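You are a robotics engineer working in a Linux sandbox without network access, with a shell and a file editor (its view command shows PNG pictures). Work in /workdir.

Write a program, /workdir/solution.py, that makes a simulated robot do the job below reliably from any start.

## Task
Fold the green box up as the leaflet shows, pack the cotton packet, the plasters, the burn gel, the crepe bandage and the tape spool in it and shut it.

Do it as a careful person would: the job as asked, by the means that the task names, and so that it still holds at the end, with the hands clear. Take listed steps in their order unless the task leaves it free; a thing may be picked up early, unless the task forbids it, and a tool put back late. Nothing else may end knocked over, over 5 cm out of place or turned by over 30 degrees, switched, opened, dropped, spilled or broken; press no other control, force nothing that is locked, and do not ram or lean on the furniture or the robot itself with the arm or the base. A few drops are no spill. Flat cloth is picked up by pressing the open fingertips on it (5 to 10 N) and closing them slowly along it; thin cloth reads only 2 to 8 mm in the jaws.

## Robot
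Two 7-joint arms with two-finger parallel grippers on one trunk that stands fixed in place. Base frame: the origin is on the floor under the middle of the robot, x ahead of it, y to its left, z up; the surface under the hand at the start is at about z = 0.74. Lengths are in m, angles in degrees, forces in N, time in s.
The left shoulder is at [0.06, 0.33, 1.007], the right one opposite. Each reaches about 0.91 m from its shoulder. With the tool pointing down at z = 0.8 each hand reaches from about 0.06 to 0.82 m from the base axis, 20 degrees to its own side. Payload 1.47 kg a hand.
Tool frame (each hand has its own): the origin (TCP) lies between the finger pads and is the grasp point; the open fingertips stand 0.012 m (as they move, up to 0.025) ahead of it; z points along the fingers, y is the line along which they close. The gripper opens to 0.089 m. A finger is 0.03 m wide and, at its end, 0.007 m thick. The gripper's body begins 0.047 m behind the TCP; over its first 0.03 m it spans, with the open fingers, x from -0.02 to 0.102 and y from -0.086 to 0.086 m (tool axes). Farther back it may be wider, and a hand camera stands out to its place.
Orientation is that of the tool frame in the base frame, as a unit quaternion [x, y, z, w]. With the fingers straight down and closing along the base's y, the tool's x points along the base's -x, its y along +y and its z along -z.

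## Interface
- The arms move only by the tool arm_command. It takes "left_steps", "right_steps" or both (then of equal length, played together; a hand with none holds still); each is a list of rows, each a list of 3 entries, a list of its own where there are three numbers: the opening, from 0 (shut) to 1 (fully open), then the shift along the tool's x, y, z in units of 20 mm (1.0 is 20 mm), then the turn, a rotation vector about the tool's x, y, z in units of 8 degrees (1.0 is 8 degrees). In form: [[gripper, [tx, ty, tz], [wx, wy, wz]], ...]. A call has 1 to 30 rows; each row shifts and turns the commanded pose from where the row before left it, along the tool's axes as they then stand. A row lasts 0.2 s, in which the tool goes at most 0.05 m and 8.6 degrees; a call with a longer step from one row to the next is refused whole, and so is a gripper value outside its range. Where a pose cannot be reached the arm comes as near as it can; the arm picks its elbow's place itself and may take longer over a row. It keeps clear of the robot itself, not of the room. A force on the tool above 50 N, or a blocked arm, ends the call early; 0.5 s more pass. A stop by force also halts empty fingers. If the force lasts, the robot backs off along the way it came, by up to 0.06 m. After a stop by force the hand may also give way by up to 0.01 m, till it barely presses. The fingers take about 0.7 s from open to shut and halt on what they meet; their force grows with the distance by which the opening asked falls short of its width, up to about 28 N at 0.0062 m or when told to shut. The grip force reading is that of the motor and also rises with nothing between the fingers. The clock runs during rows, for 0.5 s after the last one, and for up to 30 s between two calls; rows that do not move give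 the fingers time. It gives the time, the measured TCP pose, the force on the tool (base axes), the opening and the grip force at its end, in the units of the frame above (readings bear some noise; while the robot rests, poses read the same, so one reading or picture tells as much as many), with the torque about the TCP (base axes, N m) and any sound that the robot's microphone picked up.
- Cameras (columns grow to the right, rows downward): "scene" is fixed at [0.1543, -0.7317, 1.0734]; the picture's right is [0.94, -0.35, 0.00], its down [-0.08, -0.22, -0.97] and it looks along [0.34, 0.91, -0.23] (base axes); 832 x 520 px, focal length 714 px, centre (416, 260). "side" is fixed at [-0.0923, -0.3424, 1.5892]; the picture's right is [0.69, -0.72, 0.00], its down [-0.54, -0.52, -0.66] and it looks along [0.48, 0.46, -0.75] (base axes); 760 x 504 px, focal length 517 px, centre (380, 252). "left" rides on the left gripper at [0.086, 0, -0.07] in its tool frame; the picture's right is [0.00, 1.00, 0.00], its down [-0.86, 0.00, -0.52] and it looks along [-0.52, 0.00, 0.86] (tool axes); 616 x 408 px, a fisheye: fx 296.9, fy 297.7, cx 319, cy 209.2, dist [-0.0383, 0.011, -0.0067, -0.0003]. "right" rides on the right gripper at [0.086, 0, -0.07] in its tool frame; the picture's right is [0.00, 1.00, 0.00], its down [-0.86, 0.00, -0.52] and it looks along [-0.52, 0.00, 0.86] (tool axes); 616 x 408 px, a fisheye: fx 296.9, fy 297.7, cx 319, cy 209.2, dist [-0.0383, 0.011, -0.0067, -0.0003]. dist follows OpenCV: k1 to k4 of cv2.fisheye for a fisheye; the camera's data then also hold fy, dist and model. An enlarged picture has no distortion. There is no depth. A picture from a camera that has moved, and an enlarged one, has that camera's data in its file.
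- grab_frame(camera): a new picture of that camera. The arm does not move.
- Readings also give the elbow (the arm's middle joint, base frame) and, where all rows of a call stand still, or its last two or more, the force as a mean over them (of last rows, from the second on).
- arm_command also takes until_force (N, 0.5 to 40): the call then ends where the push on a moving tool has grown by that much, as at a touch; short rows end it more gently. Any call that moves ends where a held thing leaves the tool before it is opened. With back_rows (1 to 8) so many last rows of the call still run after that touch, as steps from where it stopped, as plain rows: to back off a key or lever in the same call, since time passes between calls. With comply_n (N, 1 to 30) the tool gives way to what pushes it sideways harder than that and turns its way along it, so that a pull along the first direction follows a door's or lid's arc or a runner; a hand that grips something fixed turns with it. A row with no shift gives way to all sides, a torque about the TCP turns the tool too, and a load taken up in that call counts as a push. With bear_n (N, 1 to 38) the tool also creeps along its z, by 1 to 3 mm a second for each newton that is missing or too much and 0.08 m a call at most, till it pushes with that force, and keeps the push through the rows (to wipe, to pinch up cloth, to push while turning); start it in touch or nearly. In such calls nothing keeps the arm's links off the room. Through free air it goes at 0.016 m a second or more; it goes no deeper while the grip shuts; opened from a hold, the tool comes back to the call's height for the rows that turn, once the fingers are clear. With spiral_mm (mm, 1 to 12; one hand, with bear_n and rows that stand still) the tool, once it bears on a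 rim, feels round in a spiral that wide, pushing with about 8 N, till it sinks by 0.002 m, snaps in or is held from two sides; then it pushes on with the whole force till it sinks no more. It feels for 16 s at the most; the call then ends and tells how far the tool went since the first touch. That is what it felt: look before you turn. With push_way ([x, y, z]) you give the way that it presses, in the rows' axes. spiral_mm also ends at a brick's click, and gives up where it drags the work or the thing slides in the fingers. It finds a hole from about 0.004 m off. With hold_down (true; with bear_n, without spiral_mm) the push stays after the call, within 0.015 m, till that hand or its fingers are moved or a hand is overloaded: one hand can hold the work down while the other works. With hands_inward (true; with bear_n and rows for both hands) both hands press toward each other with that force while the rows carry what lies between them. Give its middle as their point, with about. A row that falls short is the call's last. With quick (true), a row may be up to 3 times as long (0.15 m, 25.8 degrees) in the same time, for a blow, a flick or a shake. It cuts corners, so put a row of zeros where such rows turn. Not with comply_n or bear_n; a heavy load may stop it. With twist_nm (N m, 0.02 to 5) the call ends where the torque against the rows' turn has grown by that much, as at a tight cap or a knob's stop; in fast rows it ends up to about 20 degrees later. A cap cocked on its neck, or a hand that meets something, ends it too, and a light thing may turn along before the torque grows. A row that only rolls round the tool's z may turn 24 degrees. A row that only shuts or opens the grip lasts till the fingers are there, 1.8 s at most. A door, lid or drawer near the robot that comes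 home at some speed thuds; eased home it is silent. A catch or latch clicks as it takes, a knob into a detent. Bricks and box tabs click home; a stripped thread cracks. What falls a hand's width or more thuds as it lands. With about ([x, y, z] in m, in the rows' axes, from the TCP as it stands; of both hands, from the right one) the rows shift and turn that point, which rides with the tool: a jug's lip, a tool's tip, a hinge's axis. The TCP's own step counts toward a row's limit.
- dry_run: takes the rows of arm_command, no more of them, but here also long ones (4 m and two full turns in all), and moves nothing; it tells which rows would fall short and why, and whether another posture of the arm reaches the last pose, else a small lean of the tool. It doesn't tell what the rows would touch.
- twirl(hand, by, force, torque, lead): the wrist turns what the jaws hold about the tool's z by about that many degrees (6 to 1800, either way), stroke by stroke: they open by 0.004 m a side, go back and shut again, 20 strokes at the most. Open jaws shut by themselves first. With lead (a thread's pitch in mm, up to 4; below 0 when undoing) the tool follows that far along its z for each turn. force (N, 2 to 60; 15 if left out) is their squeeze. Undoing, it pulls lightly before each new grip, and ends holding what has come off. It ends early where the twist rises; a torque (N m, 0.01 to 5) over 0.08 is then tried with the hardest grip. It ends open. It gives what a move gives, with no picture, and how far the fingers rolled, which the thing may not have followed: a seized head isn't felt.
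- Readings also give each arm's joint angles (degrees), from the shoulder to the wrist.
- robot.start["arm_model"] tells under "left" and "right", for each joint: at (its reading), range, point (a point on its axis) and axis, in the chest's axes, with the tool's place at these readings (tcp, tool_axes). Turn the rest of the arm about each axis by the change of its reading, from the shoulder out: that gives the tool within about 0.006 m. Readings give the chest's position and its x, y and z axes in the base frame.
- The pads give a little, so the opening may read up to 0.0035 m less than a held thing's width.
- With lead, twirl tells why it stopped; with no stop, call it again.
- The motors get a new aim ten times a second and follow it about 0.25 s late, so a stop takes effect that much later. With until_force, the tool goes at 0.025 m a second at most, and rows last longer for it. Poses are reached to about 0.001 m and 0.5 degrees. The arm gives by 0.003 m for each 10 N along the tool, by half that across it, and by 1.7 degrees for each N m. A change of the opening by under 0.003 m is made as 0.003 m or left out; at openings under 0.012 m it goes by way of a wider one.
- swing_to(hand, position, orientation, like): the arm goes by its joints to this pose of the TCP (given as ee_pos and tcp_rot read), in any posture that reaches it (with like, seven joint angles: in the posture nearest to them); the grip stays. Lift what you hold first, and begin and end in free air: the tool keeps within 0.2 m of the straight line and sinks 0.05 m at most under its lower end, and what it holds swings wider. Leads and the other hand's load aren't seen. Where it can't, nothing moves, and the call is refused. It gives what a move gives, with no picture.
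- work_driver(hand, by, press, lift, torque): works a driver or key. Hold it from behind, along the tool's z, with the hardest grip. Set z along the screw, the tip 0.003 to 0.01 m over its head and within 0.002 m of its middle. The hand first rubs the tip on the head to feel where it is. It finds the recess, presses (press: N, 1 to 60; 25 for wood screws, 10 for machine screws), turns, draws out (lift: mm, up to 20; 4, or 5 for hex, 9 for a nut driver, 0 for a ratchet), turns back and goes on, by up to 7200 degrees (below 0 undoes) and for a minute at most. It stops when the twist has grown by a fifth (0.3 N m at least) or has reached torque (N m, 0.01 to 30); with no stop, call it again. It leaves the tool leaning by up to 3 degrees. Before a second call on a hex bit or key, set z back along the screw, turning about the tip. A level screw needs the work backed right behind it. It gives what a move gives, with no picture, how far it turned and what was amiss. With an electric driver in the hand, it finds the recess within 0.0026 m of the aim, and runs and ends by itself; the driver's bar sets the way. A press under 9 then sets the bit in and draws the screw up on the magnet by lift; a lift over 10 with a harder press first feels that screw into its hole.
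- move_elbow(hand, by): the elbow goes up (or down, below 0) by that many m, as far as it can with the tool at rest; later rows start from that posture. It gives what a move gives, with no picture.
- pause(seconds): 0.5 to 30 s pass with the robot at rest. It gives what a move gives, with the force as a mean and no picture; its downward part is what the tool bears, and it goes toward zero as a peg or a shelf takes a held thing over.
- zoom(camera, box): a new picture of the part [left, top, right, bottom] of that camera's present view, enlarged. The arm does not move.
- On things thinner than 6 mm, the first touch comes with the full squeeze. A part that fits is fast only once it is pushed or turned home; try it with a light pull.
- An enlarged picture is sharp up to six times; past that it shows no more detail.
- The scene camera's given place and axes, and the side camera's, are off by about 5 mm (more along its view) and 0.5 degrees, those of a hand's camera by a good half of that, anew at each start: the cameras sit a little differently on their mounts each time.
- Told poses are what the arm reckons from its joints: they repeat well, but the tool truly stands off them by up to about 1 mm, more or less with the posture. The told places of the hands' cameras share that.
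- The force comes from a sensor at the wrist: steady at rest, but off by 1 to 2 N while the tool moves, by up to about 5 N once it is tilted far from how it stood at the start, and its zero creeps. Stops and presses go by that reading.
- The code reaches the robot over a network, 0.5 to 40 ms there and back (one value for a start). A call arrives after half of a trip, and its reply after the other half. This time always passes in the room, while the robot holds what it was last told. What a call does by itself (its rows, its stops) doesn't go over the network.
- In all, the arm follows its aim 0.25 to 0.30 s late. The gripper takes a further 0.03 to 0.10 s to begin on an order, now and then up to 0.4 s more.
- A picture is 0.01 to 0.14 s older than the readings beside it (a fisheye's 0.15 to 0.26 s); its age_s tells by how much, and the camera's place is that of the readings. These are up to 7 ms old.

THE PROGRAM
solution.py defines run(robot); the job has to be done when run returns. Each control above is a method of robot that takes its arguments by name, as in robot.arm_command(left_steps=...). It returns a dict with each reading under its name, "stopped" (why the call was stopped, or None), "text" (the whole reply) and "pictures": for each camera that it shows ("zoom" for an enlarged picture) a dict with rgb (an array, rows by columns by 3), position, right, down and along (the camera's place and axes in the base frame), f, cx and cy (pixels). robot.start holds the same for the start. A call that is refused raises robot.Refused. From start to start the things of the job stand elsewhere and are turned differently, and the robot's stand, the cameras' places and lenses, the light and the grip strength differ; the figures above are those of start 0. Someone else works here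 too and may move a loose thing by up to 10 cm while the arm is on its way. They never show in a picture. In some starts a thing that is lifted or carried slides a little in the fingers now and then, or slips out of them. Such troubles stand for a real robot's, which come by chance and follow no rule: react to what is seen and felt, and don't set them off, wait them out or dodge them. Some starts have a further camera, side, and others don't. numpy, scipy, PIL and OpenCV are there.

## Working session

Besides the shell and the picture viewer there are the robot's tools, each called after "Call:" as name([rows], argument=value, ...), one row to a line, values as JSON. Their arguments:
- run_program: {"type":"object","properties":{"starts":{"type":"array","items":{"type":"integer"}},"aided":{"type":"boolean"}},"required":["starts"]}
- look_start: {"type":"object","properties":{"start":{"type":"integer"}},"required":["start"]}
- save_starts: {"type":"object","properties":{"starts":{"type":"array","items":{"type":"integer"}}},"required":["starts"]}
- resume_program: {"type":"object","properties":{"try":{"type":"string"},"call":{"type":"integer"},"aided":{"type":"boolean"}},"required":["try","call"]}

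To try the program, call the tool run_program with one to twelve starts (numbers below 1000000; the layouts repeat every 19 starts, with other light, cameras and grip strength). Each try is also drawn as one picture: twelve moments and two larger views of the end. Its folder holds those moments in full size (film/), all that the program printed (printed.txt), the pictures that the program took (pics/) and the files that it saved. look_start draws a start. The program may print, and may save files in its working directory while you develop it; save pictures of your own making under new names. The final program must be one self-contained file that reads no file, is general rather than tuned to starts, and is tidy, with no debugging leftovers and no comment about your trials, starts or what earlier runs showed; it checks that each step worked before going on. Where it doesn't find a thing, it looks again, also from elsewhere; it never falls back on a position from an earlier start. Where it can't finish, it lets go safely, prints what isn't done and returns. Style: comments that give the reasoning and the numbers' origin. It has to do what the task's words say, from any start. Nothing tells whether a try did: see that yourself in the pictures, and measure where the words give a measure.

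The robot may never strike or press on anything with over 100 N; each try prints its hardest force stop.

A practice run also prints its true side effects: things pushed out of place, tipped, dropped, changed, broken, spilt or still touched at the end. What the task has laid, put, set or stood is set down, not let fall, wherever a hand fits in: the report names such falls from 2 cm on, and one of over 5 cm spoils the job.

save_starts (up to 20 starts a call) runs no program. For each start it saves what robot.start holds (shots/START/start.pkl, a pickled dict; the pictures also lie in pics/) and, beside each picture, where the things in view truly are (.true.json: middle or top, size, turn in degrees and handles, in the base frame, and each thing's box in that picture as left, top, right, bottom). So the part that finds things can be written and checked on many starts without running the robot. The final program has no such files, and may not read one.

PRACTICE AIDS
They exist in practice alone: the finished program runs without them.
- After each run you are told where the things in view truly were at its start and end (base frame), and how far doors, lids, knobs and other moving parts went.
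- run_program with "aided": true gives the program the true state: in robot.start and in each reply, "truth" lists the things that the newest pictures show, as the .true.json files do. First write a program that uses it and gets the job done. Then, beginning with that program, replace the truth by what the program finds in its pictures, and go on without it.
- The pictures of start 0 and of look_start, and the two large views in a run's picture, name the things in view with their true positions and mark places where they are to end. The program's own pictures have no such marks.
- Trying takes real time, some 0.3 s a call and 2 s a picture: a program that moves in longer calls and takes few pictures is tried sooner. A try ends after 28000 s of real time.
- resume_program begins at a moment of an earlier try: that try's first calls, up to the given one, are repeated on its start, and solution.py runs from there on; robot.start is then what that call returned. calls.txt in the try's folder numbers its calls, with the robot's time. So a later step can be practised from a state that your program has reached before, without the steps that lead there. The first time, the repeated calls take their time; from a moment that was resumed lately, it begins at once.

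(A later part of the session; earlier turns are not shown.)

```bash
cd /workdir && ls && wc -l src/*.py && cat b.py
```

```text
__pycache__
b.py
dev
ed.py
jn.py
last.sh
mk.sh
mont.py
mv.sh
off.py
pics
res.py
runs
shots
sm.py
solution.py
src
st.sh
start0
t
tools.py
  177 src/p1_geometry.py
  188 src/p2_vision.py
   85 src/p3_goods.py
  135 src/p4_arms.py
  170 src/p5_work.py
  356 src/p6_fold.py
  261 src/p7_pack.py
 1372 total
"""b.py [run step] [NAME=value ...]: build solution.py with the harness; 'b.py final' builds it without"""
import sys,glob,py_compile
s=''.join(open(f).read() for f in sorted(glob.glob('/workdir/src/p*.py')))
a=[x for x in sys.argv[1:] if '=' not in x]
if a!=['final']:
    s+=open('/workdir/dev/harness.py').read()
    if a:
        d=sorted(glob.glob(f'/workdir/runs/{a[0]}*'))[0]
        r=[x for x in map(eval,open(d+'/steps.txt')) if x['k']==int(a[1])][0]
        s+=f'RESUME={r!r}\n'; print(d,r['what'],'call',r['n'])
    for x in sys.argv[1:]:
        if '=' in x: s+=(open(x[5:]).read() if x.startswith('file=') else x)+'\n'
open('/workdir/solution.py','w').write(s); py_compile.compile('/workdir/solution.py',doraise=True)
```

```bash
cd /workdir && cat src/p7_pack.py
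```

```text
# ---------------------------------------------------------------------------------------------------------------
# Packing and shutting

FOUND = 0.55  # a good in plain view scores 0.7 or more, anything else 0.4 at most
HOVER = 100.0  # the tips' height for a close look and for empty ways
GRIP_DEPTH = 12.0  # how far the tips reach down a good's flanks: deeper, the knuckles would meet the walls


def lid_point(slope, distance, above=CARD / 2):
    """(u, z) of a point of the lid, that far from its crease, when the lid points at slope (180 is shut).

    Pushed from behind, lid and back wall rise nearly as one till the wall stands.
    """
    wall = min(slope, np.interp(slope, [41, 105], [41, 90]))
    return np.array([HALF_DEPTH, CARD / 2]) + WALL * heading(wall) + distance * heading(slope) + above * heading(slope - 90)


class Packer(Folder):
    def __init__(self, robot):
        super().__init__(robot)
        self.grey = None  # the table's colour in the right camera; too little of the table shows in its close views
        self.attempts = dict.fromkeys(GOODS, 0)

    def look_down(self, x, y, z, yaw):
        """The right camera's view from that high over a place. In the box there is a quarter less light."""
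        if self.aim(LEFT)[1] < 220:
            self.travel({LEFT: pose(0, 240, 170, OUTWARD, opening=OPEN)})
        table = self.state["table"]
        self.arms.travel({RIGHT: np.array([x, y, table + z, yaw, 0, 0, OPEN])}, table + HOVER)
        self.arms.pause(0.5)
        self.arms.settle([RIGHT])
        if self.grey is None:
            self.grey = self.arms.view(RIGHT).grey
        return self.arms.view(RIGHT, self.grey * (0.75 if self.floor_at(x, y) == CARD else 1))

    def look_into_box(self):
        return self.look_down(self.state["x"], self.state["y"], 130, self.state["yaw"] - AHEAD)

    def box_place(self, x, y, turn=0):
        return self.to_box(np.array([x, y, 0, turn, 0, 0, 0]))[[0, 1, 3]]

    def floor_at(self, x, y):
        return CARD if (np.abs(self.box_place(x, y)[:2]) < (HALF_DEPTH, HALF_WIDTH)).all() else BOARD

    def search_good(self, good):
        """Look for a good over the right half of the table, in the box, and from further places."""
        self.arms.travel({RIGHT: np.array([450, -110, TABLE + 200, -AHEAD, 0, 0, OPEN])}, TABLE + HOVER)
        self.arms.swing(RIGHT, self.arms.aim[RIGHT])  # the elbow wanders outward with each good
        for lookout in ((450, -110, 200, -180), None, (420, -120, 200, -90), (360, 20, 220, -180), (420, -260, 220, -180)):
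            view = self.look_down(*lookout) if lookout else self.look_into_box()
            score, *place = find_good(view, self.state, good, BOARD if lookout else CARD, self.arms.aim[RIGHT][:2], 260 if lookout else 110)
            log("  search", int(100 * score), np.array(place))
            if score > FOUND:
                return place
        raise Mishap("it is nowhere to be seen")

    def straddle(self, good, spare, round_yaw):
        """Bring the open jaws down on both sides of a good. Returns the pose at its foot, or None if they met something."""
        def over(z):
            return np.array([x, y, self.state["table"] + z, yaw, 0, 0, good.width + spare])

        x, y, turn = self.search_good(good)
        floor = self.floor_at(x, y)
        if floor == CARD:
            spare, round_yaw = spare / 4 + 3, self.state["yaw"] + good.slot[2] + (round_yaw + 90) / 2
        yaw = round_yaw if good.is_round() else (turn + 210) % 180 - 210
        for _ in range(4):
            view = self.look_down(x, y, HOVER, yaw)
            score, x, y, turn = find_good(view, self.state, good, floor, (x, y), 130)
            log("  hover", int(100 * score), np.array([x, y, turn]))
            if score < FOUND:
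                raise Mishap("it is no longer where it was")
            yaw += 0 if good.is_round() else (turn - yaw + 90) % 180 - 90
            if np.hypot(*(self.arms.aim[RIGHT][:2] - (x, y))) < 10:
                break

        # Feel for what it stands on. A touch well above that is a finger on a good or on a wall.
        self.arms.move({RIGHT: [over(85), over(WALL + 15)]}, speed=100)
        self.arms.move({RIGHT: [over(floor + 8), *blend(over(floor + 8), over(-3), 8)]}, speed=25, until_force=3)
        touch = self.arms.measured(RIGHT)[2] - self.state["table"]
        if touch > floor + 6:
            return None
        if touch < floor - 5:  # it stands on the bare table, so its top is farther from the camera than thought
            _, x, y, _ = find_good(view, self.state, good, 0, (x, y), 20)
        return self.to_box(over(touch))

    def pick(self, good):
        """Take a good across its width. Returns the pose in which it was taken."""
        for spare, round_yaw in ((26, -90), (16, -150), (10, -30)):  # narrower, and from another side, if it is cramped
            foot = self.straddle(good, spare, round_yaw)
            if foot is not None:
                openings = np.linspace(foot[6], good.width - good.give, 5)[[0, 1, 2, 3, 4, 4, 4]]
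                self.move(RIGHT, [shifted(foot, z=good.height - GRIP_DEPTH, opening=opening) for opening in openings])
                self.loaded = True
                return self.aim(RIGHT)
        raise Mishap("the fingers find no room beside it")

    def carry(self, way, speed=150, **options):
        if not self.move(RIGHT, way, speed=speed, carrying=True, **options) and LOST_LOAD in self.arms.reading["stopped"]:
            self.loaded = False
            raise Mishap("it slipped out of the fingers")

    def is_held(self, good):
        """Whether the good's top shows between the pads, where the hand's shadow takes nearly half of the light."""
        x, y, z = self.arms.aim[RIGHT][:3]
        foot = z - self.state["table"] + GRIP_DEPTH - good.height
        score, *place = find_good(self.arms.view(RIGHT, 0.55 * self.grey), self.state, good, foot, (x, y), 16)
        log("  held", int(100 * score), np.array(place[:2]) - (x, y))
        return score > 0.35

    def lower(self, z):
        """Lower the hand till it or its load touches, as it should with the tips at z. Returns how much too early it did."""
        near, beyond = (shifted(self.aim(RIGHT), z=z + above - self.aim(RIGHT)[2]) for above in (8, -4))
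        self.carry([near, *blend(near, beyond, 6)], speed=25, until_force=3)
        return self.here(RIGHT)[2] - z

    def release(self):
        self.loaded = False
        self.move(RIGHT, shifted(self.aim(RIGHT), opening=self.aim(RIGHT)[6] + 8))  # there is room for no more
        self.move(RIGHT, shifted(self.aim(RIGHT), z=HOVER - self.aim(RIGHT)[2]), speed=100)

    def withdraw(self):
        with suppress(Mishap):
            if self.loaded:
                self.lower(4)
                self.release()
        self.loaded = False
        super().withdraw()

    def stowed(self):
        """name: (u, v) of the goods that lie in the box where they leave room for the lid's flap and wings."""
        view, places = self.look_into_box(), {}
        for name, good in GOODS.items():
            score, *place = find_good(view, self.state, good, CARD, (self.state["x"], self.state["y"]), 80)
            u, v, turn = self.box_place(*place)
            half_u, half_v = np.abs(about_z(0 if good.is_round() else turn)[:2, :2]) @ (good.length / 2, good.width / 2)
            if score > .42: log("  stowed?", name, int(100 * score), np.array([u - good.slot[0], v - good.slot[1], turn]))
            if score > FOUND and u - half_u > -64 and u + half_u < 75 and abs(v) + half_v < 88:
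                places[name] = np.array([u, v])
        return places

    def is_packed(self, name):
        """Whether a good lies near its place. Each further attempt is a risk, so it eases what counts as near."""
        off = np.abs(self.stowed().get(name, np.inf) - np.array(GOODS[name].slot[:2]))
        return (off < np.array([5, 7]) * self.attempts[name]).all()

    def pack(self, name):
        """Carry a good just over the others to the box, lift it over the wall and set it down in its place."""
        def holding(u, v, foot):
            return pose(u, v, foot + good.height - GRIP_DEPTH, good.slot[2], opening=taken[6])

        good = GOODS[name]
        if self.attempts[name] and self.is_packed(name):  # it may have slipped right into its place
            return True
        self.attempts[name] += 1
        taken = self.pick(good)
        low, high, beside = 45, WALL + CARD + 12, -HALF_WIDTH - good.width / 2 - 30
        outside = taken[1] < beside - 20
        self.carry([shifted(taken, z=low - BOARD), holding(0, beside - 20, low)] if outside else shifted(taken, z=high - CARD))
        self.look()
        if self.is_held(good):
            if outside:
                self.carry(holding(0, beside, high))
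            for dodge in ((0, 0), (-6, 0), (6, 0), (0, -6), (0, 6)):  # it may have slid in the jaws, or a neighbour lie askew
                self.carry([holding(*self.aim(RIGHT)[:2], high), holding(*np.add(good.slot[:2], dodge), high)])
                if self.lower(holding(0, 0, CARD)[2]) < GRIP_DEPTH:  # sagging in the jaws explains no more than that
                    self.release()
                    return self.is_packed(name)
        self.carry([holding(*self.aim(RIGHT)[:2], high), shifted(taken, z=high - CARD)])
        raise Mishap("it is not held well enough to go into its place")

    def make_room(self):
        """Open the jaws between the cotton and the plasters, so that they leave room for the gel and two fingers."""
        between = pose(-22, -6, HOVER, -AHEAD)
        self.look_into_box()
        self.look()
        self.move(RIGHT, between)
        if self.lower(12) > 0:
            raise Mishap("the lane is blocked")
        self.move(RIGHT, [shifted(self.aim(RIGHT), opening=opening) for opening in (12, 22, 30, 36, 41, 41, 25)])
        self.move(RIGHT, shifted(between, opening=25), speed=100)
        return len(self.stowed()) >= 2

    def tidy(self):
        """Setting one good down may have pushed another: put right what is out of place."""
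        strays = sorted(GOODS.keys() - self.stowed().keys())
        if strays:
            self.pack(strays[0])
        return not strays

    def shut(self):
        """Swing the lid over, pinch its flap inward till it clears the inner wall, and press the lid down."""
        def on_lid(slope, lean, opening, inset, back=0):
            if slope - lean < 90:  # the lid still overhangs, so its far crease bears on the pad
                u, z = lid_point(slope, LID)
                return pose(u + back, 5, z + 1, 270, (-lean, 0), opening, (0, opening / 2, -inset))
            u, z = lid_point(slope, LID - inset)
            return far_pad(u + back, z + 1, lean, opening, v=5)

        def swinging(slope, back=0):
            return on_lid(slope, np.interp(slope, [60, 110], [-25, -6]), np.interp(slope, [45, 70], [55, 80]), 26, back)

        def on_flap(slope, flap):
            return lid_point(slope, LID, 0) + 29 * heading(slope + flap) + CARD / 2 * heading(slope + flap - 90)

        def pinching(slope, tip):
            """The far fingertip on the lid, 40 mm from the flap's crease, and the near one at tip."""
            across = lid_point(slope, LID - 40) - tip
            return on_lid(slope, np.degrees(np.arctan2(across[1], across[0])), np.linalg.norm(across), 40, 5)

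        corner = pose(-84, -82, WALL + CARD, -AHEAD, (-12, -42))  # on the front wall's end, clear of lid and left hand
        start = self.state["back wall"] + self.state["lid"]
        crease = (HALF_DEPTH, CARD / 2) + WALL * heading(self.state["back wall"]) + LID * heading(start)
        behind = far_pad(crease[0] + 20, crease[1] - 15, -10, 75, v=5)
        self.approach({LEFT: shifted(behind, z=75), RIGHT: shifted(corner, z=24)})
        self.hold(RIGHT, corner, 26)

        self.expect({"back wall": 50, "lid": 45, "flap": 60}, 6)  # where the lid springs back to if the flap does not hold
        du, dz = crease - lid_point(start, LID, 0)  # a lid that has sprung back starts off the arc
        self.move(LEFT, [behind, *(shifted(swinging(slope), u=du * share, z=dz * share)
                                   for slope, share in np.linspace((start, 1), (150, 0), 15))], speed=80)
        # The flap's edge passes behind the wall from 99 degrees on; the pinch loses about 7 degrees by slip.
        tuck = [on_lid(150, -8, 80, 40, 5), *(pinching(slope, on_flap(slope, flap)) for slope, flap in
                                              ((150, 50), (150, 75), (150, 92), (150, 109), (158, 109), (165, 109)))]
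        self.move(LEFT, tuck, speed=30, turn=20)
        if self.force(LEFT)[2] < 5:  # 1 N if the flap hangs free, 9 N if it has come down on the wall
            # The near finger leaves the flap just over the wall's top, while the far one takes the lid on down.
            self.move(LEFT, [*(pinching(slope, (u, WALL + 8)) for slope, u in ((166.5, -64), (168, -69), (170, -78), (172, -91))),
                             *(on_lid(slope, 0, 80, 40, -3) for slope in (176, 179))], speed=40, turn=25)
            self.move(LEFT, shifted(self.aim(LEFT), z=max(WALL + CARD - self.here(LEFT)[2], -5)))  # flush with the walls
            self.arms.pause(5)
            self.let_go(LEFT)
        else:
            self.move(LEFT, tuck[::-1], speed=60)
        self.move(LEFT, [swinging(slope, 10) for slope in range(155, 69, -17)], speed=120)  # so a lid that follows is led back
        self.let_go(RIGHT)
        self.travel({hand: watching(hand) for hand in HANDS})
        self.look([{"back wall": 88, "lid": lid, "flap": 88} for lid in (92, 86, 80)]
                  + [{"back wall": wall, "lid": lid, "flap": 60} for wall in (30, 40, 50) for lid in range(0, 61, 6)])
        return self.state["back wall"] + self.state["lid"] > 177

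    def plan(self):
        packing = [(f"packing the {name}", self.pack, name) for name in GOODS]
        return [*super().plan(), *packing[:2], ("making room for the burn gel", self.make_room), *packing[2:],
                ("checking the packed goods", self.tidy), ("shutting the lid", self.shut)]


def run(robot):
    packer = Packer(robot)
    plan = packer.plan()
    try:
        packer.find_blank()
        while plan:
            packer.insist(*plan[0])
            del plan[0]
        print("The box is folded, packed and shut.")
    except (GiveUp, Mishap, robot.Refused) as reason:
        print(f"Stopped: {reason}. Not done: {'; '.join(step[0] for step in plan)}.")
        packer.withdraw()
```

```bash
cd /workdir && cat src/p3_goods.py
```

```text
# ---------------------------------------------------------------------------------------------------------------
# Seeing the goods: the pattern of each one's top is matched in a picture laid out on the plane of that top.

BOARD = 9.0  # the thickness of the board that the goods lie on; each pick checks it by touch

# Colours as (hue, its tolerance, least and most saturation, least brightness against the table's).
BLUE, ORANGE, RED = (223, 25, 0.25, 1, 0.85), (14, 10, 0.43, 1, 0.85), (353, 11, 0.4, 1, 0.72)
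TAN, WHITE = (34, 28, 0.1, 0.26, 0.25), (0, 360, -1, 0.22, 1.15)


class Good(NamedTuple):
    length: float
    width: float
    height: float
    colour: tuple
    band: float  # the share of the top's width that has this colour, along one edge or round the rim
    level: float  # the height at which its outline shows: less than its own if its flanks look like its top
    give: float  # how far under its width the jaws are set: more for soft goods, which hold less at first
    slot: tuple  # where it is set down in the box: u, v and the hand's yaw

    def is_round(self):
        return self.length == self.width


# The long goods lie side by side in front, 7 mm clear of the inner wall for the lid's flap, the round ones behind.
# A finger takes up 17 mm, so pads keep 21 mm off the side walls, and behind they turn away from the gel's end.
GOODS = {
    "cotton packet": Good(77, 51, 24, BLUE, 0.35, 20, 5, (-21, 46, -180)),
    "plasters": Good(70, 42, 20, ORANGE, 0.35, 20, 3, (-24, -51, -180)),
    "burn gel": Good(94, 28, 22, RED, 0.35, 22, 3, (-11, -6, -170)),
    "crepe bandage": Good(42, 42, 25, TAN, 1.0, 21, 6, (46, 49, 12)),
    "tape spool": Good(48, 48, 18, BLUE, 0.48, 18, 3, (43, -49, -20)),
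}


def likeness(hsv, colour):
    """From 0 to 1, how well each pixel has this colour."""
    hue, tolerance, pale, full, dim = colour
    off = np.abs((hsv[..., 0] - hue + 180) % 360 - 180)
    margins = ((tolerance - off) / 6, (hsv[..., 1] - pale) / 0.06, (full - hsv[..., 1]) / 0.06, (hsv[..., 2] - dim) / 0.25)
    return np.clip(np.array(margins) + 0.5, 0, 1).prod(0).astype(np.float32)


def patterns(good, turn, cell):
    """(colour, weights) pairs that reward the colour where the top has it and fine it in a 5 mm seam around."""
    span = np.arange(-(good.length // cell * 0.6 // 1) - 4, good.length // cell * 0.6 // 1 + 5) * cell
    along, across, _ = (table_grid(span, span, 0) @ about_z(turn)).transpose(2, 0, 1)
    if good.is_round():
        outside = np.hypot(along, across) - good.width / 2
        parts = [(good.colour, (outside < 0) & (outside >= -good.band * good.width / 2), 1.0)]
    else:
        outside = np.maximum(np.abs(along) - good.length / 2, np.abs(across) - good.width / 2)
        band = (outside < 0) & (across < (good.band - 0.5) * good.width)
        parts = [(good.colour, band, 0.7), (WHITE, (outside < 0) & ~band, 0.5)]
    result = []
    for colour, region, weight in parts:
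        seam = (outside < 5) & ~region
        result.append((colour, np.float32(weight * (region / region.sum() - 0.7 * seam / seam.sum()))))
    return result


def match_good(view, state, good, floor, centre, reach, cell, turns):
    """The best (score, x, y, turn) for a good that stands at height floor within reach of centre."""
    count = int(reach / cell) + len(patterns(good, 0, cell)[0][1]) // 2
    span = np.arange(-count, count + 1) * cell
    pixels = view.project(table_grid(centre[0] + span, centre[1] + span, state["table"] + floor + good.level), state)
    hsv = cv2.cvtColor(sample(view.rgb, pixels), cv2.COLOR_RGB2HSV)
    maps = {colour: likeness(hsv, colour) for colour in (good.colour, WHITE)}
    turns = turns[:1] if good.is_round() else turns
    scores = np.array([sum(cv2.matchTemplate(maps[colour], weights, cv2.TM_CCORR)
                           for colour, weights in patterns(good, turn, cell)) for turn in turns])
    # The peak can be flat-topped, so take the middle of its top.
    best = np.array(np.unravel_index(scores.argmax(), scores.shape))
    top = np.argwhere(scores > scores.max() - 0.02)
    turn, row, column = top[(np.abs(top - best) <= (3, 6, 6)).all(1)].mean(0)
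    return (scores.max(), centre[0] + (column - int(reach / cell)) * cell, centre[1] + (row - int(reach / cell)) * cell,
            np.interp(turn, range(len(turns)), turns))


def find_good(view, state, good, floor, centre, reach):
    """A coarse match over the whole area and all turns, then a fine one round its result."""
    _, x, y, turn = match_good(view, state, good, floor, centre, reach, 2.0, np.arange(-180, 180, 8.0))
    return match_good(view, state, good, floor, (x, y), 8, 0.8, turn + np.arange(-10, 11, 2.0))
```

```bash
cd /workdir && cat src/p1_geometry.py src/p2_vision.py
```

```text
"""Fold a card mailer box, pack five first-aid goods into it and shut it.

Lengths are in mm, angles in degrees, forces in N.

Box frame: the origin is on the table under the middle of the box's floor, u points to the lid, v to the left,
z up. A hand pose is [x, y, z, yaw, tilt about x, tilt about y, opening] in the base frame. Its point is the
middle between the fingertips, because the tips do the folding and move against the TCP as the jaws open.
"""
import re
from contextlib import suppress
from typing import NamedTuple

import cv2
import numpy as np
from scipy.spatial.transform import Rotation

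# A hand is named by the sign of its side, so that one routine serves both sides and -hand is the other hand.
LEFT, RIGHT = 1, -1
HANDS = (LEFT, RIGHT)
SIDE = {LEFT: "left", RIGHT: "right"}
OPEN = 89.0  # the jaws' full opening
TABLE = 740.0  # the table's height as told


class Mishap(Exception):
    """A step went wrong in a way that another try may mend."""


class GiveUp(Exception):
    """The job cannot be finished."""


def sind(angle):
    return np.sin(np.radians(angle))


def cosd(angle):
    return np.cos(np.radians(angle))


def heading(angle):
    return np.array([cosd(angle), sind(angle)])


def rotation(vector):
    return Rotation.from_rotvec(vector, degrees=True).as_matrix()


def about_z(angle):
    return rotation([0, 0, angle])


# ---------------------------------------------------------------------------------------------------------------
# The hand's shape


def tool_axes(yaw, tilt_x=0, tilt_y=0):
    """The tool's axes as columns. At yaw 0 the fingers point down and the camera is on the robot's side."""
    return rotation([tilt_x, tilt_y, 0]) @ about_z(yaw) @ np.diag([-1.0, 1.0, -1.0])


def tip_lead(opening):
    """How far the tips stand ahead of the TCP: they ride on 55 mm links, 12 mm ahead when open, 25 at most."""
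    return np.sqrt(55 ** 2 - (opening / 2 - 9) ** 2) - 29.75


def hand_blocks(opening):
    """Boxes (low corner, high corner) that enclose the hand, in tool axes from the middle of the tips."""
    pad, body, links = opening / 2, -tip_lead(opening) - 47, 60 + 26 * opening / OPEN
    return np.array([
        [[-15, pad, -39], [15, pad + 13, 0]],  # the fingers
        [[-15, -pad - 13, -39], [15, -pad, 0]],
        [[-15, pad, -60], [15, pad + 35, -30]],  # their knuckles
        [[-15, -pad - 35, -60], [15, -pad, -30]],
        [[-17, -links, -105], [17, links, -55]],  # the links
        [[-38, -52, body - 110], [38, 52, body]],  # the body
        [[30, -22, body - 60], [102, 22, body - 5]],  # the camera
        [[-60, -25, body - 85], [0, 25, body - 30]],  # its clamp
        [[-42, -42, body - 230], [42, 42, body - 110]],  # the wrist
    ])


CAMERA_BLOCK = 6
BLOCK_SKIN = np.array([p for p in np.ndindex(7, 7, 7) if 0 in p or 6 in p]) / 6


def hand_gap(first, second):
    """The least distance between two hands at these poses."""
    gap = np.inf
    for one, other in ((first, second), (second, first)):
        blocks = hand_blocks(one[6])
        skin = (blocks[:, :1] + BLOCK_SKIN * (blocks[:, 1:] - blocks[:, :1])).reshape(-1, 3)
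        skin = (skin @ tool_axes(*one[3:6]).T + one[:3] - other[:3]) @ tool_axes(*other[3:6])
        blocks = hand_blocks(other[6])
        outside = np.maximum(blocks[:, :1] - skin, skin - blocks[:, 1:])
        gap = min(gap, (np.linalg.norm(np.maximum(outside, 0), axis=2) + np.minimum(outside.max(2), 0)).min())
    return gap


# ---------------------------------------------------------------------------------------------------------------
# The box's shape. The creases and cut edges of the flat blank were measured in rectified pictures of it.

CARD = 3.0  # the card's thickness
HALF_DEPTH, HALF_WIDTH = 77.0, 96.3  # the floor, from its middle to its creases
WALL = 52.4  # front and back wall, crease to crease
WALL_TOP, INNER_WALL = 7.3, 51.2
SIDE_WALL, EAR_HINGE = 53.7, 73.3
LID, WING_HINGE, WING, FLAP = 143.6, 91.7, 45.8, 46.2
LID_HINGE = HALF_DEPTH + WALL
FLAP_HINGE = LID_HINGE + LID


def blank():
    """name: (parent, a point of the crease, the direction away from the parent, outline), parents first."""
    def band(u0, half0, u1, half1):
        return [(u0, half0), (u1, half1), (u1, -half1), (u0, -half0)]

    top = -HALF_DEPTH - WALL
    inner = top - WALL_TOP
    panels = {
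        "floor": (None, None, None, band(-HALF_DEPTH, HALF_WIDTH, HALF_DEPTH, HALF_WIDTH)),
        "front wall": ("floor", (-HALF_DEPTH, 0), (-1, 0), band(-HALF_DEPTH, 96.5, top, 96.5)),
        "wall top": ("front wall", (top, 0), (-1, 0), band(top, 94, inner, 94)),
        "inner wall": ("wall top", (inner, 0), (-1, 0), band(inner, 94, inner - INNER_WALL, 94)),
        "back wall": ("floor", (HALF_DEPTH, 0), (1, 0), band(HALF_DEPTH, 96.5, LID_HINGE, 96.5)),
        "lid": ("back wall", (LID_HINGE, 0), (1, 0), band(LID_HINGE, WING_HINGE, FLAP_HINGE, WING_HINGE)),
        "flap": ("lid", (FLAP_HINGE, 0), (1, 0), band(FLAP_HINGE, 87, FLAP_HINGE + FLAP, 76)),
    }
    rim = HALF_WIDTH + SIDE_WALL
    side = np.array([(-EAR_HINGE, HALF_WIDTH), (-EAR_HINGE, rim), (EAR_HINGE, rim), (EAR_HINGE, HALF_WIDTH)])
    ear = np.array([(EAR_HINGE, 100), (133.5, 100), (133.5, 137.5), (113, 148), (EAR_HINGE, 148)])
    wing = np.array([(136, WING_HINGE), (139.5, 103), (147, 112.5), (166, 127), (188, WING_HINGE + WING),
                     (250, WING_HINGE + WING), (267, WING_HINGE)])
    for s, name in SIDE.items():
        panels[f"{name} side"] = ("floor", (0, s * HALF_WIDTH), (0, s), side * (1, s))
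        panels[f"{name} front ear"] = (f"{name} side", (-EAR_HINGE, 0), (-1, 0), ear * (-1, s))
        panels[f"{name} back ear"] = (f"{name} side", (EAR_HINGE, 0), (1, 0), ear * (1, s))
        panels[f"{name} wing"] = ("lid", (0, s * WING_HINGE), (0, s), wing * (1, s))
    return panels


def densify(outline, step=5.0):
    """Points all along a closed outline, since a fisheye bends its straight edges."""
    corners = np.asarray(outline, float)
    return np.vstack([np.linspace(a, b, int(np.linalg.norm(b - a) / step) + 1, endpoint=False)
                      for a, b in zip(corners, np.roll(corners, -1, axis=0))])


PANELS = blank()
OUTLINES = {name: densify(panel[3]) for name, panel in PANELS.items()}


def panel_frames(state):
    """name: (axes, origin) that take a point of the flat blank to the base frame.

    The state holds x, y, yaw and table, each crease's angle, and "tipped": 1 while the back wall lies on the
    table and carries the tray in the air, else 0.
    """
    def folded(frame, crease, outward, angle):
        axes, origin = frame
        turn, point = rotation(np.array([outward[1], -outward[0], 0.0]) * angle), np.array([*crease, 0.0])
        return axes @ turn, origin + axes @ (point - turn @ point)

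    lying = about_z(state["yaw"]), np.array([state["x"], state["y"], state["table"] + CARD / 2])
    frames = {"floor": folded(lying, (HALF_DEPTH, 0), (-1, 0), state["tipped"] * state["back wall"])}
    for name, (parent, crease, outward, _) in PANELS.items():
        if parent:
            frames[name] = folded(frames[parent], crease, outward, state[name])
    return frames


def faces(state, eye):
    """name: the outline of that face of each panel which is turned to the eye. Cut edges are not green."""
    return {name: OUTLINES[name] @ axes[:, :2].T + origin + axes[:, 2] * np.sign((eye - origin) @ axes[:, 2]) * CARD / 2
            for name, (axes, origin) in panel_frames(state).items()}


# ---------------------------------------------------------------------------------------------------------------
# Seeing the box: its model is fitted to the outline of the green in the hand cameras' pictures.

# How far a hand camera may sit off its told place (along its axes) and be turned (about them), as told.
MOUNT_SPREAD = (3.0, 3.0, 4.0, 0.4, 0.4, 0.4)
MOUNTS = {(hand, k): spread for hand in HANDS for k, spread in enumerate(MOUNT_SPREAD)}


def sample(image, pixels):
    """The image at a grid of pixel positions; zero outside it."""
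    return cv2.remap(image, np.clip(pixels, -9, 9999).astype(np.float32), None, cv2.INTER_LINEAR)


class View:
    """A hand camera's picture, with what is green in it and what the hands hide."""

    def __init__(self, hand, picture, hand_poses, grey=None):
        self.hand = hand
        self.eye = np.asarray(picture["position"]) * 1000
        self.axes = np.array([picture["right"], picture["down"], picture["along"]])
        self.centre = np.array([picture["cx"], picture["cy"]]) - 0.5
        self.focal = np.array([picture["f"], picture["fy"]])
        self.distortion = picture["dist"]
        self.clear = 1 - self.hidden(picture["rgb"].shape[:2], hand_poses).astype(np.float32)

        # Most pale pixels show the grey table, which gives the colour cast and the exposure: it becomes 1, 1, 1.
        rgb = cv2.GaussianBlur(picture["rgb"].astype(np.float32), (0, 0), 0.8)
        pale = rgb[(rgb.min(2) > 0.7 * rgb.max(2)) & (rgb.min(2) > 50)]
        self.grey = grey if grey is not None else np.median(pale, axis=0) if len(pale) else np.float32(128)
        self.rgb = rgb / self.grey

        # The card has about 0.4 of its green in red and 0.65 in blue, in light and shade alike.
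        red, green, blue = self.rgb.transpose(2, 0, 1)
        self.excess = np.maximum(np.minimum(green - red, 2 * (green - blue)), 0)
        self.green = self.excess / (green + 0.06)
        card, other = self.green > 0.2, (self.green < 0.1) & (green > 0.25)
        self.vote = (card.astype(np.float32) - other) * self.clear

    def bent(self, angle):
        """The fisheye's radius, in focal lengths, for a ray that far off its axis (radians)."""
        return angle * np.polyval([*self.distortion[::-1], 1], np.minimum(angle, 1.4) ** 2)

    def hidden(self, shape, hand_poses, step=4, margin=3):
        """The pixels whose rays meet a hand, with a margin for the camera's unknown mounting error."""
        flat = (np.mgrid[step / 2:shape[0]:step, step / 2:shape[1]:step][::-1].transpose(1, 2, 0) - self.centre) / self.focal
        radius = np.linalg.norm(flat, axis=2, keepdims=True) + 1e-9
        angles = np.linspace(0, 1.6, 80)
        angle = np.interp(radius, self.bent(angles), angles)
        rays = np.dstack([flat / radius * np.sin(angle), np.cos(angle)]) @ self.axes
        hit = np.zeros(rays.shape[:2], bool)
        for hand, pose in hand_poses.items():
            axes, blocks = tool_axes(*pose[3:6]), hand_blocks(pose[6])
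            eye, along = (self.eye - pose[:3]) @ axes, rays @ axes + 1e-9
            for low, high in blocks[:CAMERA_BLOCK] if hand == self.hand else blocks:
                a, b = (low - margin - eye) / along, (high + margin - eye) / along
                hit |= np.maximum(a, b).min(2) > np.maximum(np.minimum(a, b).max(2), 0)
        return cv2.resize(hit.astype(np.float32), shape[::-1]) > 0

    def project(self, points, state):
        mount = np.array([state[self.hand, k] for k in range(6)])
        local = ((points - self.eye) @ self.axes.T - mount[:3]) @ rotation(mount[3:])
        radius = np.linalg.norm(local[..., :2], axis=-1, keepdims=True) + 1e-9
        return self.centre + self.focal * local[..., :2] / radius * self.bent(np.arctan2(radius, local[..., 2:]))

    def outlines(self, state):
        """The panels' outlines in the picture, one after another in one array."""
        return self.project(np.vstack(list(faces(state, self.eye).values())), state)

    def cover(self, outlines):
        """The pixels that the box covers; the seams between its faces are closed."""
        mask = np.zeros(self.clear.shape, np.uint8)
        for outline in np.split(outlines, PANEL_ENDS[:-1]):
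            cv2.fillPoly(mask, [np.round(outline * 8).astype(np.int32)], 1, shift=3)
        return cv2.morphologyEx(mask, cv2.MORPH_CLOSE, np.ones((5, 5), np.uint8)).astype(np.float32)


PANEL_ENDS = np.cumsum([len(outline) for outline in OUTLINES.values()])
NEXT_POINT = np.concatenate([np.roll(part, -1) for part in np.split(np.arange(PANEL_ENDS[-1]), PANEL_ENDS[:-1])])


def edge_middles(outlines):
    return (outlines + outlines[NEXT_POINT]) / 2


def match_edges(view, state, reach):
    """Look up to reach pixels across the model's silhouette for the place where the green ends.

    Returns the pieces of outline that are in plain view, their normals, the places found, and which were found.
    """
    outlines = view.outlines(state)
    cover, middles, along = view.cover(outlines), edge_middles(outlines), outlines[NEXT_POINT] - outlines
    normals = along[:, ::-1] * (1, -1) / (np.linalg.norm(along, axis=1, keepdims=True) + 1e-9)

    def across(image, offsets):
        return sample(image, middles[:, None] + normals[:, None] * np.asarray(offsets, float)[:, None])

    # Of a panel that is seen edge-on, the brown cut edge shows rather than a face, so keep away from it.
    clear = view.clear.copy()
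    for (name, (axes, origin)), outline in zip(panel_frames(state).items(), np.split(outlines, PANEL_ENDS[:-1])):
        sight = axes[:, :2] @ OUTLINES[name].mean(0) + origin - view.eye
        if abs(sight @ axes[:, 2]) < 0.12 * np.linalg.norm(sight):
            cv2.polylines(clear, [np.round(outline).astype(np.int32)], True, 0, 5)

    behind, ahead = across(cover, [-2, 2]).T
    normals *= np.sign(behind - ahead)[:, None]
    in_view = (np.abs(behind - ahead) > 0.7) & (across(clear, [-5, 0, 5]).min(1) > 0.99)
    in_view &= across(view.rgb[..., 1].copy(), [4])[:, 0] > 0.12  # black is outside the lens's circle

    offsets = np.arange(-reach, reach + 0.1, 0.25)
    fall = across(view.excess, offsets - 1) - across(view.excess, offsets + 1)
    fall *= (across(view.green, offsets - 2) > 0.2) & (across(view.green, offsets + 3) < 0.15)
    fall *= across(clear, offsets + 2) * np.exp(-(offsets / reach) ** 2 / 2)
    near_peak = np.abs(offsets - offsets[fall.argmax(1), None]) < 2
    weight = np.maximum(fall - 0.7 * fall.max(1, keepdims=True), 0) * near_peak
    places = middles + normals * (weight @ offsets / (weight.sum(1) + 1e-9))[:, None]
    return np.flatnonzero(in_view), normals[in_view], places[in_view], fall.max(1)[in_view] > 0.01


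def fit(views, state, spreads, reaches=(16, 12, 8, 6, 5, 5)):
    """Adjust the entries named in spreads (each with its expected error) till the outlines agree.

    Gauss-Newton with Cauchy weights, so that a panel that stands otherwise than thought does not drag the rest.
    Returns the new state and the share of the visible silhouette that lies within two pixels of a green edge.
    """
    keys, scale = list(spreads), np.array(list(spreads.values()))
    start, change = np.array([state[key] for key in keys], float), np.zeros(len(spreads))

    def changed(by):
        return {**state, **dict(zip(keys, start + by * scale))}

    def misses(by):
        return np.concatenate([((edge_middles(view.outlines(changed(by)))[pieces] - places) * normals).sum(1)
                               for view, (pieces, normals, places, _) in zip(views, matches)])

    for reach in reaches:
        matches = [match_edges(view, changed(change), reach) for view in views]
        found = np.concatenate([match[3] for match in matches])
        if found.sum() < 30:
            return state, 0.0
        miss = misses(change)
        slopes = np.array([(misses(change + 0.001 * unit) - miss) / 0.001 for unit in np.eye(len(keys))])
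        step = np.zeros(len(keys))
        for _ in range(5):
            weighted = slopes * found / (1 + ((miss + step @ slopes) / (reach / 6)) ** 2)
            step = -np.linalg.solve(weighted @ slopes.T + np.eye(len(keys)), weighted @ miss + change)
        change = change + step
    return changed(change), float(np.mean(found & (np.abs(misses(change)) < 2)))


def table_grid(xs, ys, z):
    """Points of a level plane, x along the columns and y along the rows."""
    x, y = np.meshgrid(xs, ys)
    return np.dstack([x, y, np.full(x.shape, z)])


def search_place(views, state, turns, cell=4.0):
    """The place and yaw, anywhere in reach, at which the model's silhouette covers most green and least else.

    Picture and silhouette are both laid out on the table's plane, where moving the box only shifts the pattern.
    That is exact for the flat blank and near enough for a standing one, which gains by a second round.
    """
    span = np.arange(-360, 361, cell)
    xs, ys = np.arange(150, 701, cell), np.arange(-300, 501, cell)
    field = table_grid(np.arange(xs[0] + span[0], xs[-1] + span[-1] + 1, cell),
                       np.arange(ys[0] + span[0], ys[-1] + span[-1] + 1, cell), state["table"])
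    scores = np.zeros((len(turns), len(ys), len(xs)))
    for view in views:
        pattern = np.zeros((len(span), len(span)), np.float32)
        for face in faces(state, view.eye).values():
            rays = face - view.eye
            shadow = view.eye[:2] + rays[:, :2] * (state["table"] - view.eye[2]) / np.minimum(rays[:, 2:], -1)
            cv2.fillPoly(pattern, [np.round((shadow - (state["x"], state["y"]) - span[0]) / cell).astype(np.int32)], 1)
        votes = sample(view.vote, view.project(field, state))
        for score, turn in zip(scores, turns):
            turned = cv2.warpAffine(pattern, cv2.getRotationMatrix2D((len(span) // 2,) * 2, -turn, 1), pattern.shape)
            score += cv2.matchTemplate(votes, turned, cv2.TM_CCORR)
    turn, row, column = np.unravel_index(scores.argmax(), scores.shape)
    return {**state, "x": xs[column], "y": ys[row], "yaw": state["yaw"] + turns[turn]}


def search_angles(views, state, others):
    """The state, or one of the other guesses at some creases' angles if its silhouette matches clearly better."""
    guesses = [state, *({**state, **other} for other in others)]
    scores = np.array([sum((view.cover(view.outlines(guess)) * view.vote).sum() for view in views) for guess in guesses])
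    scores[0] += 150  # pixels: a thin line along an edge is no evidence
    return guesses[scores.argmax()]
```

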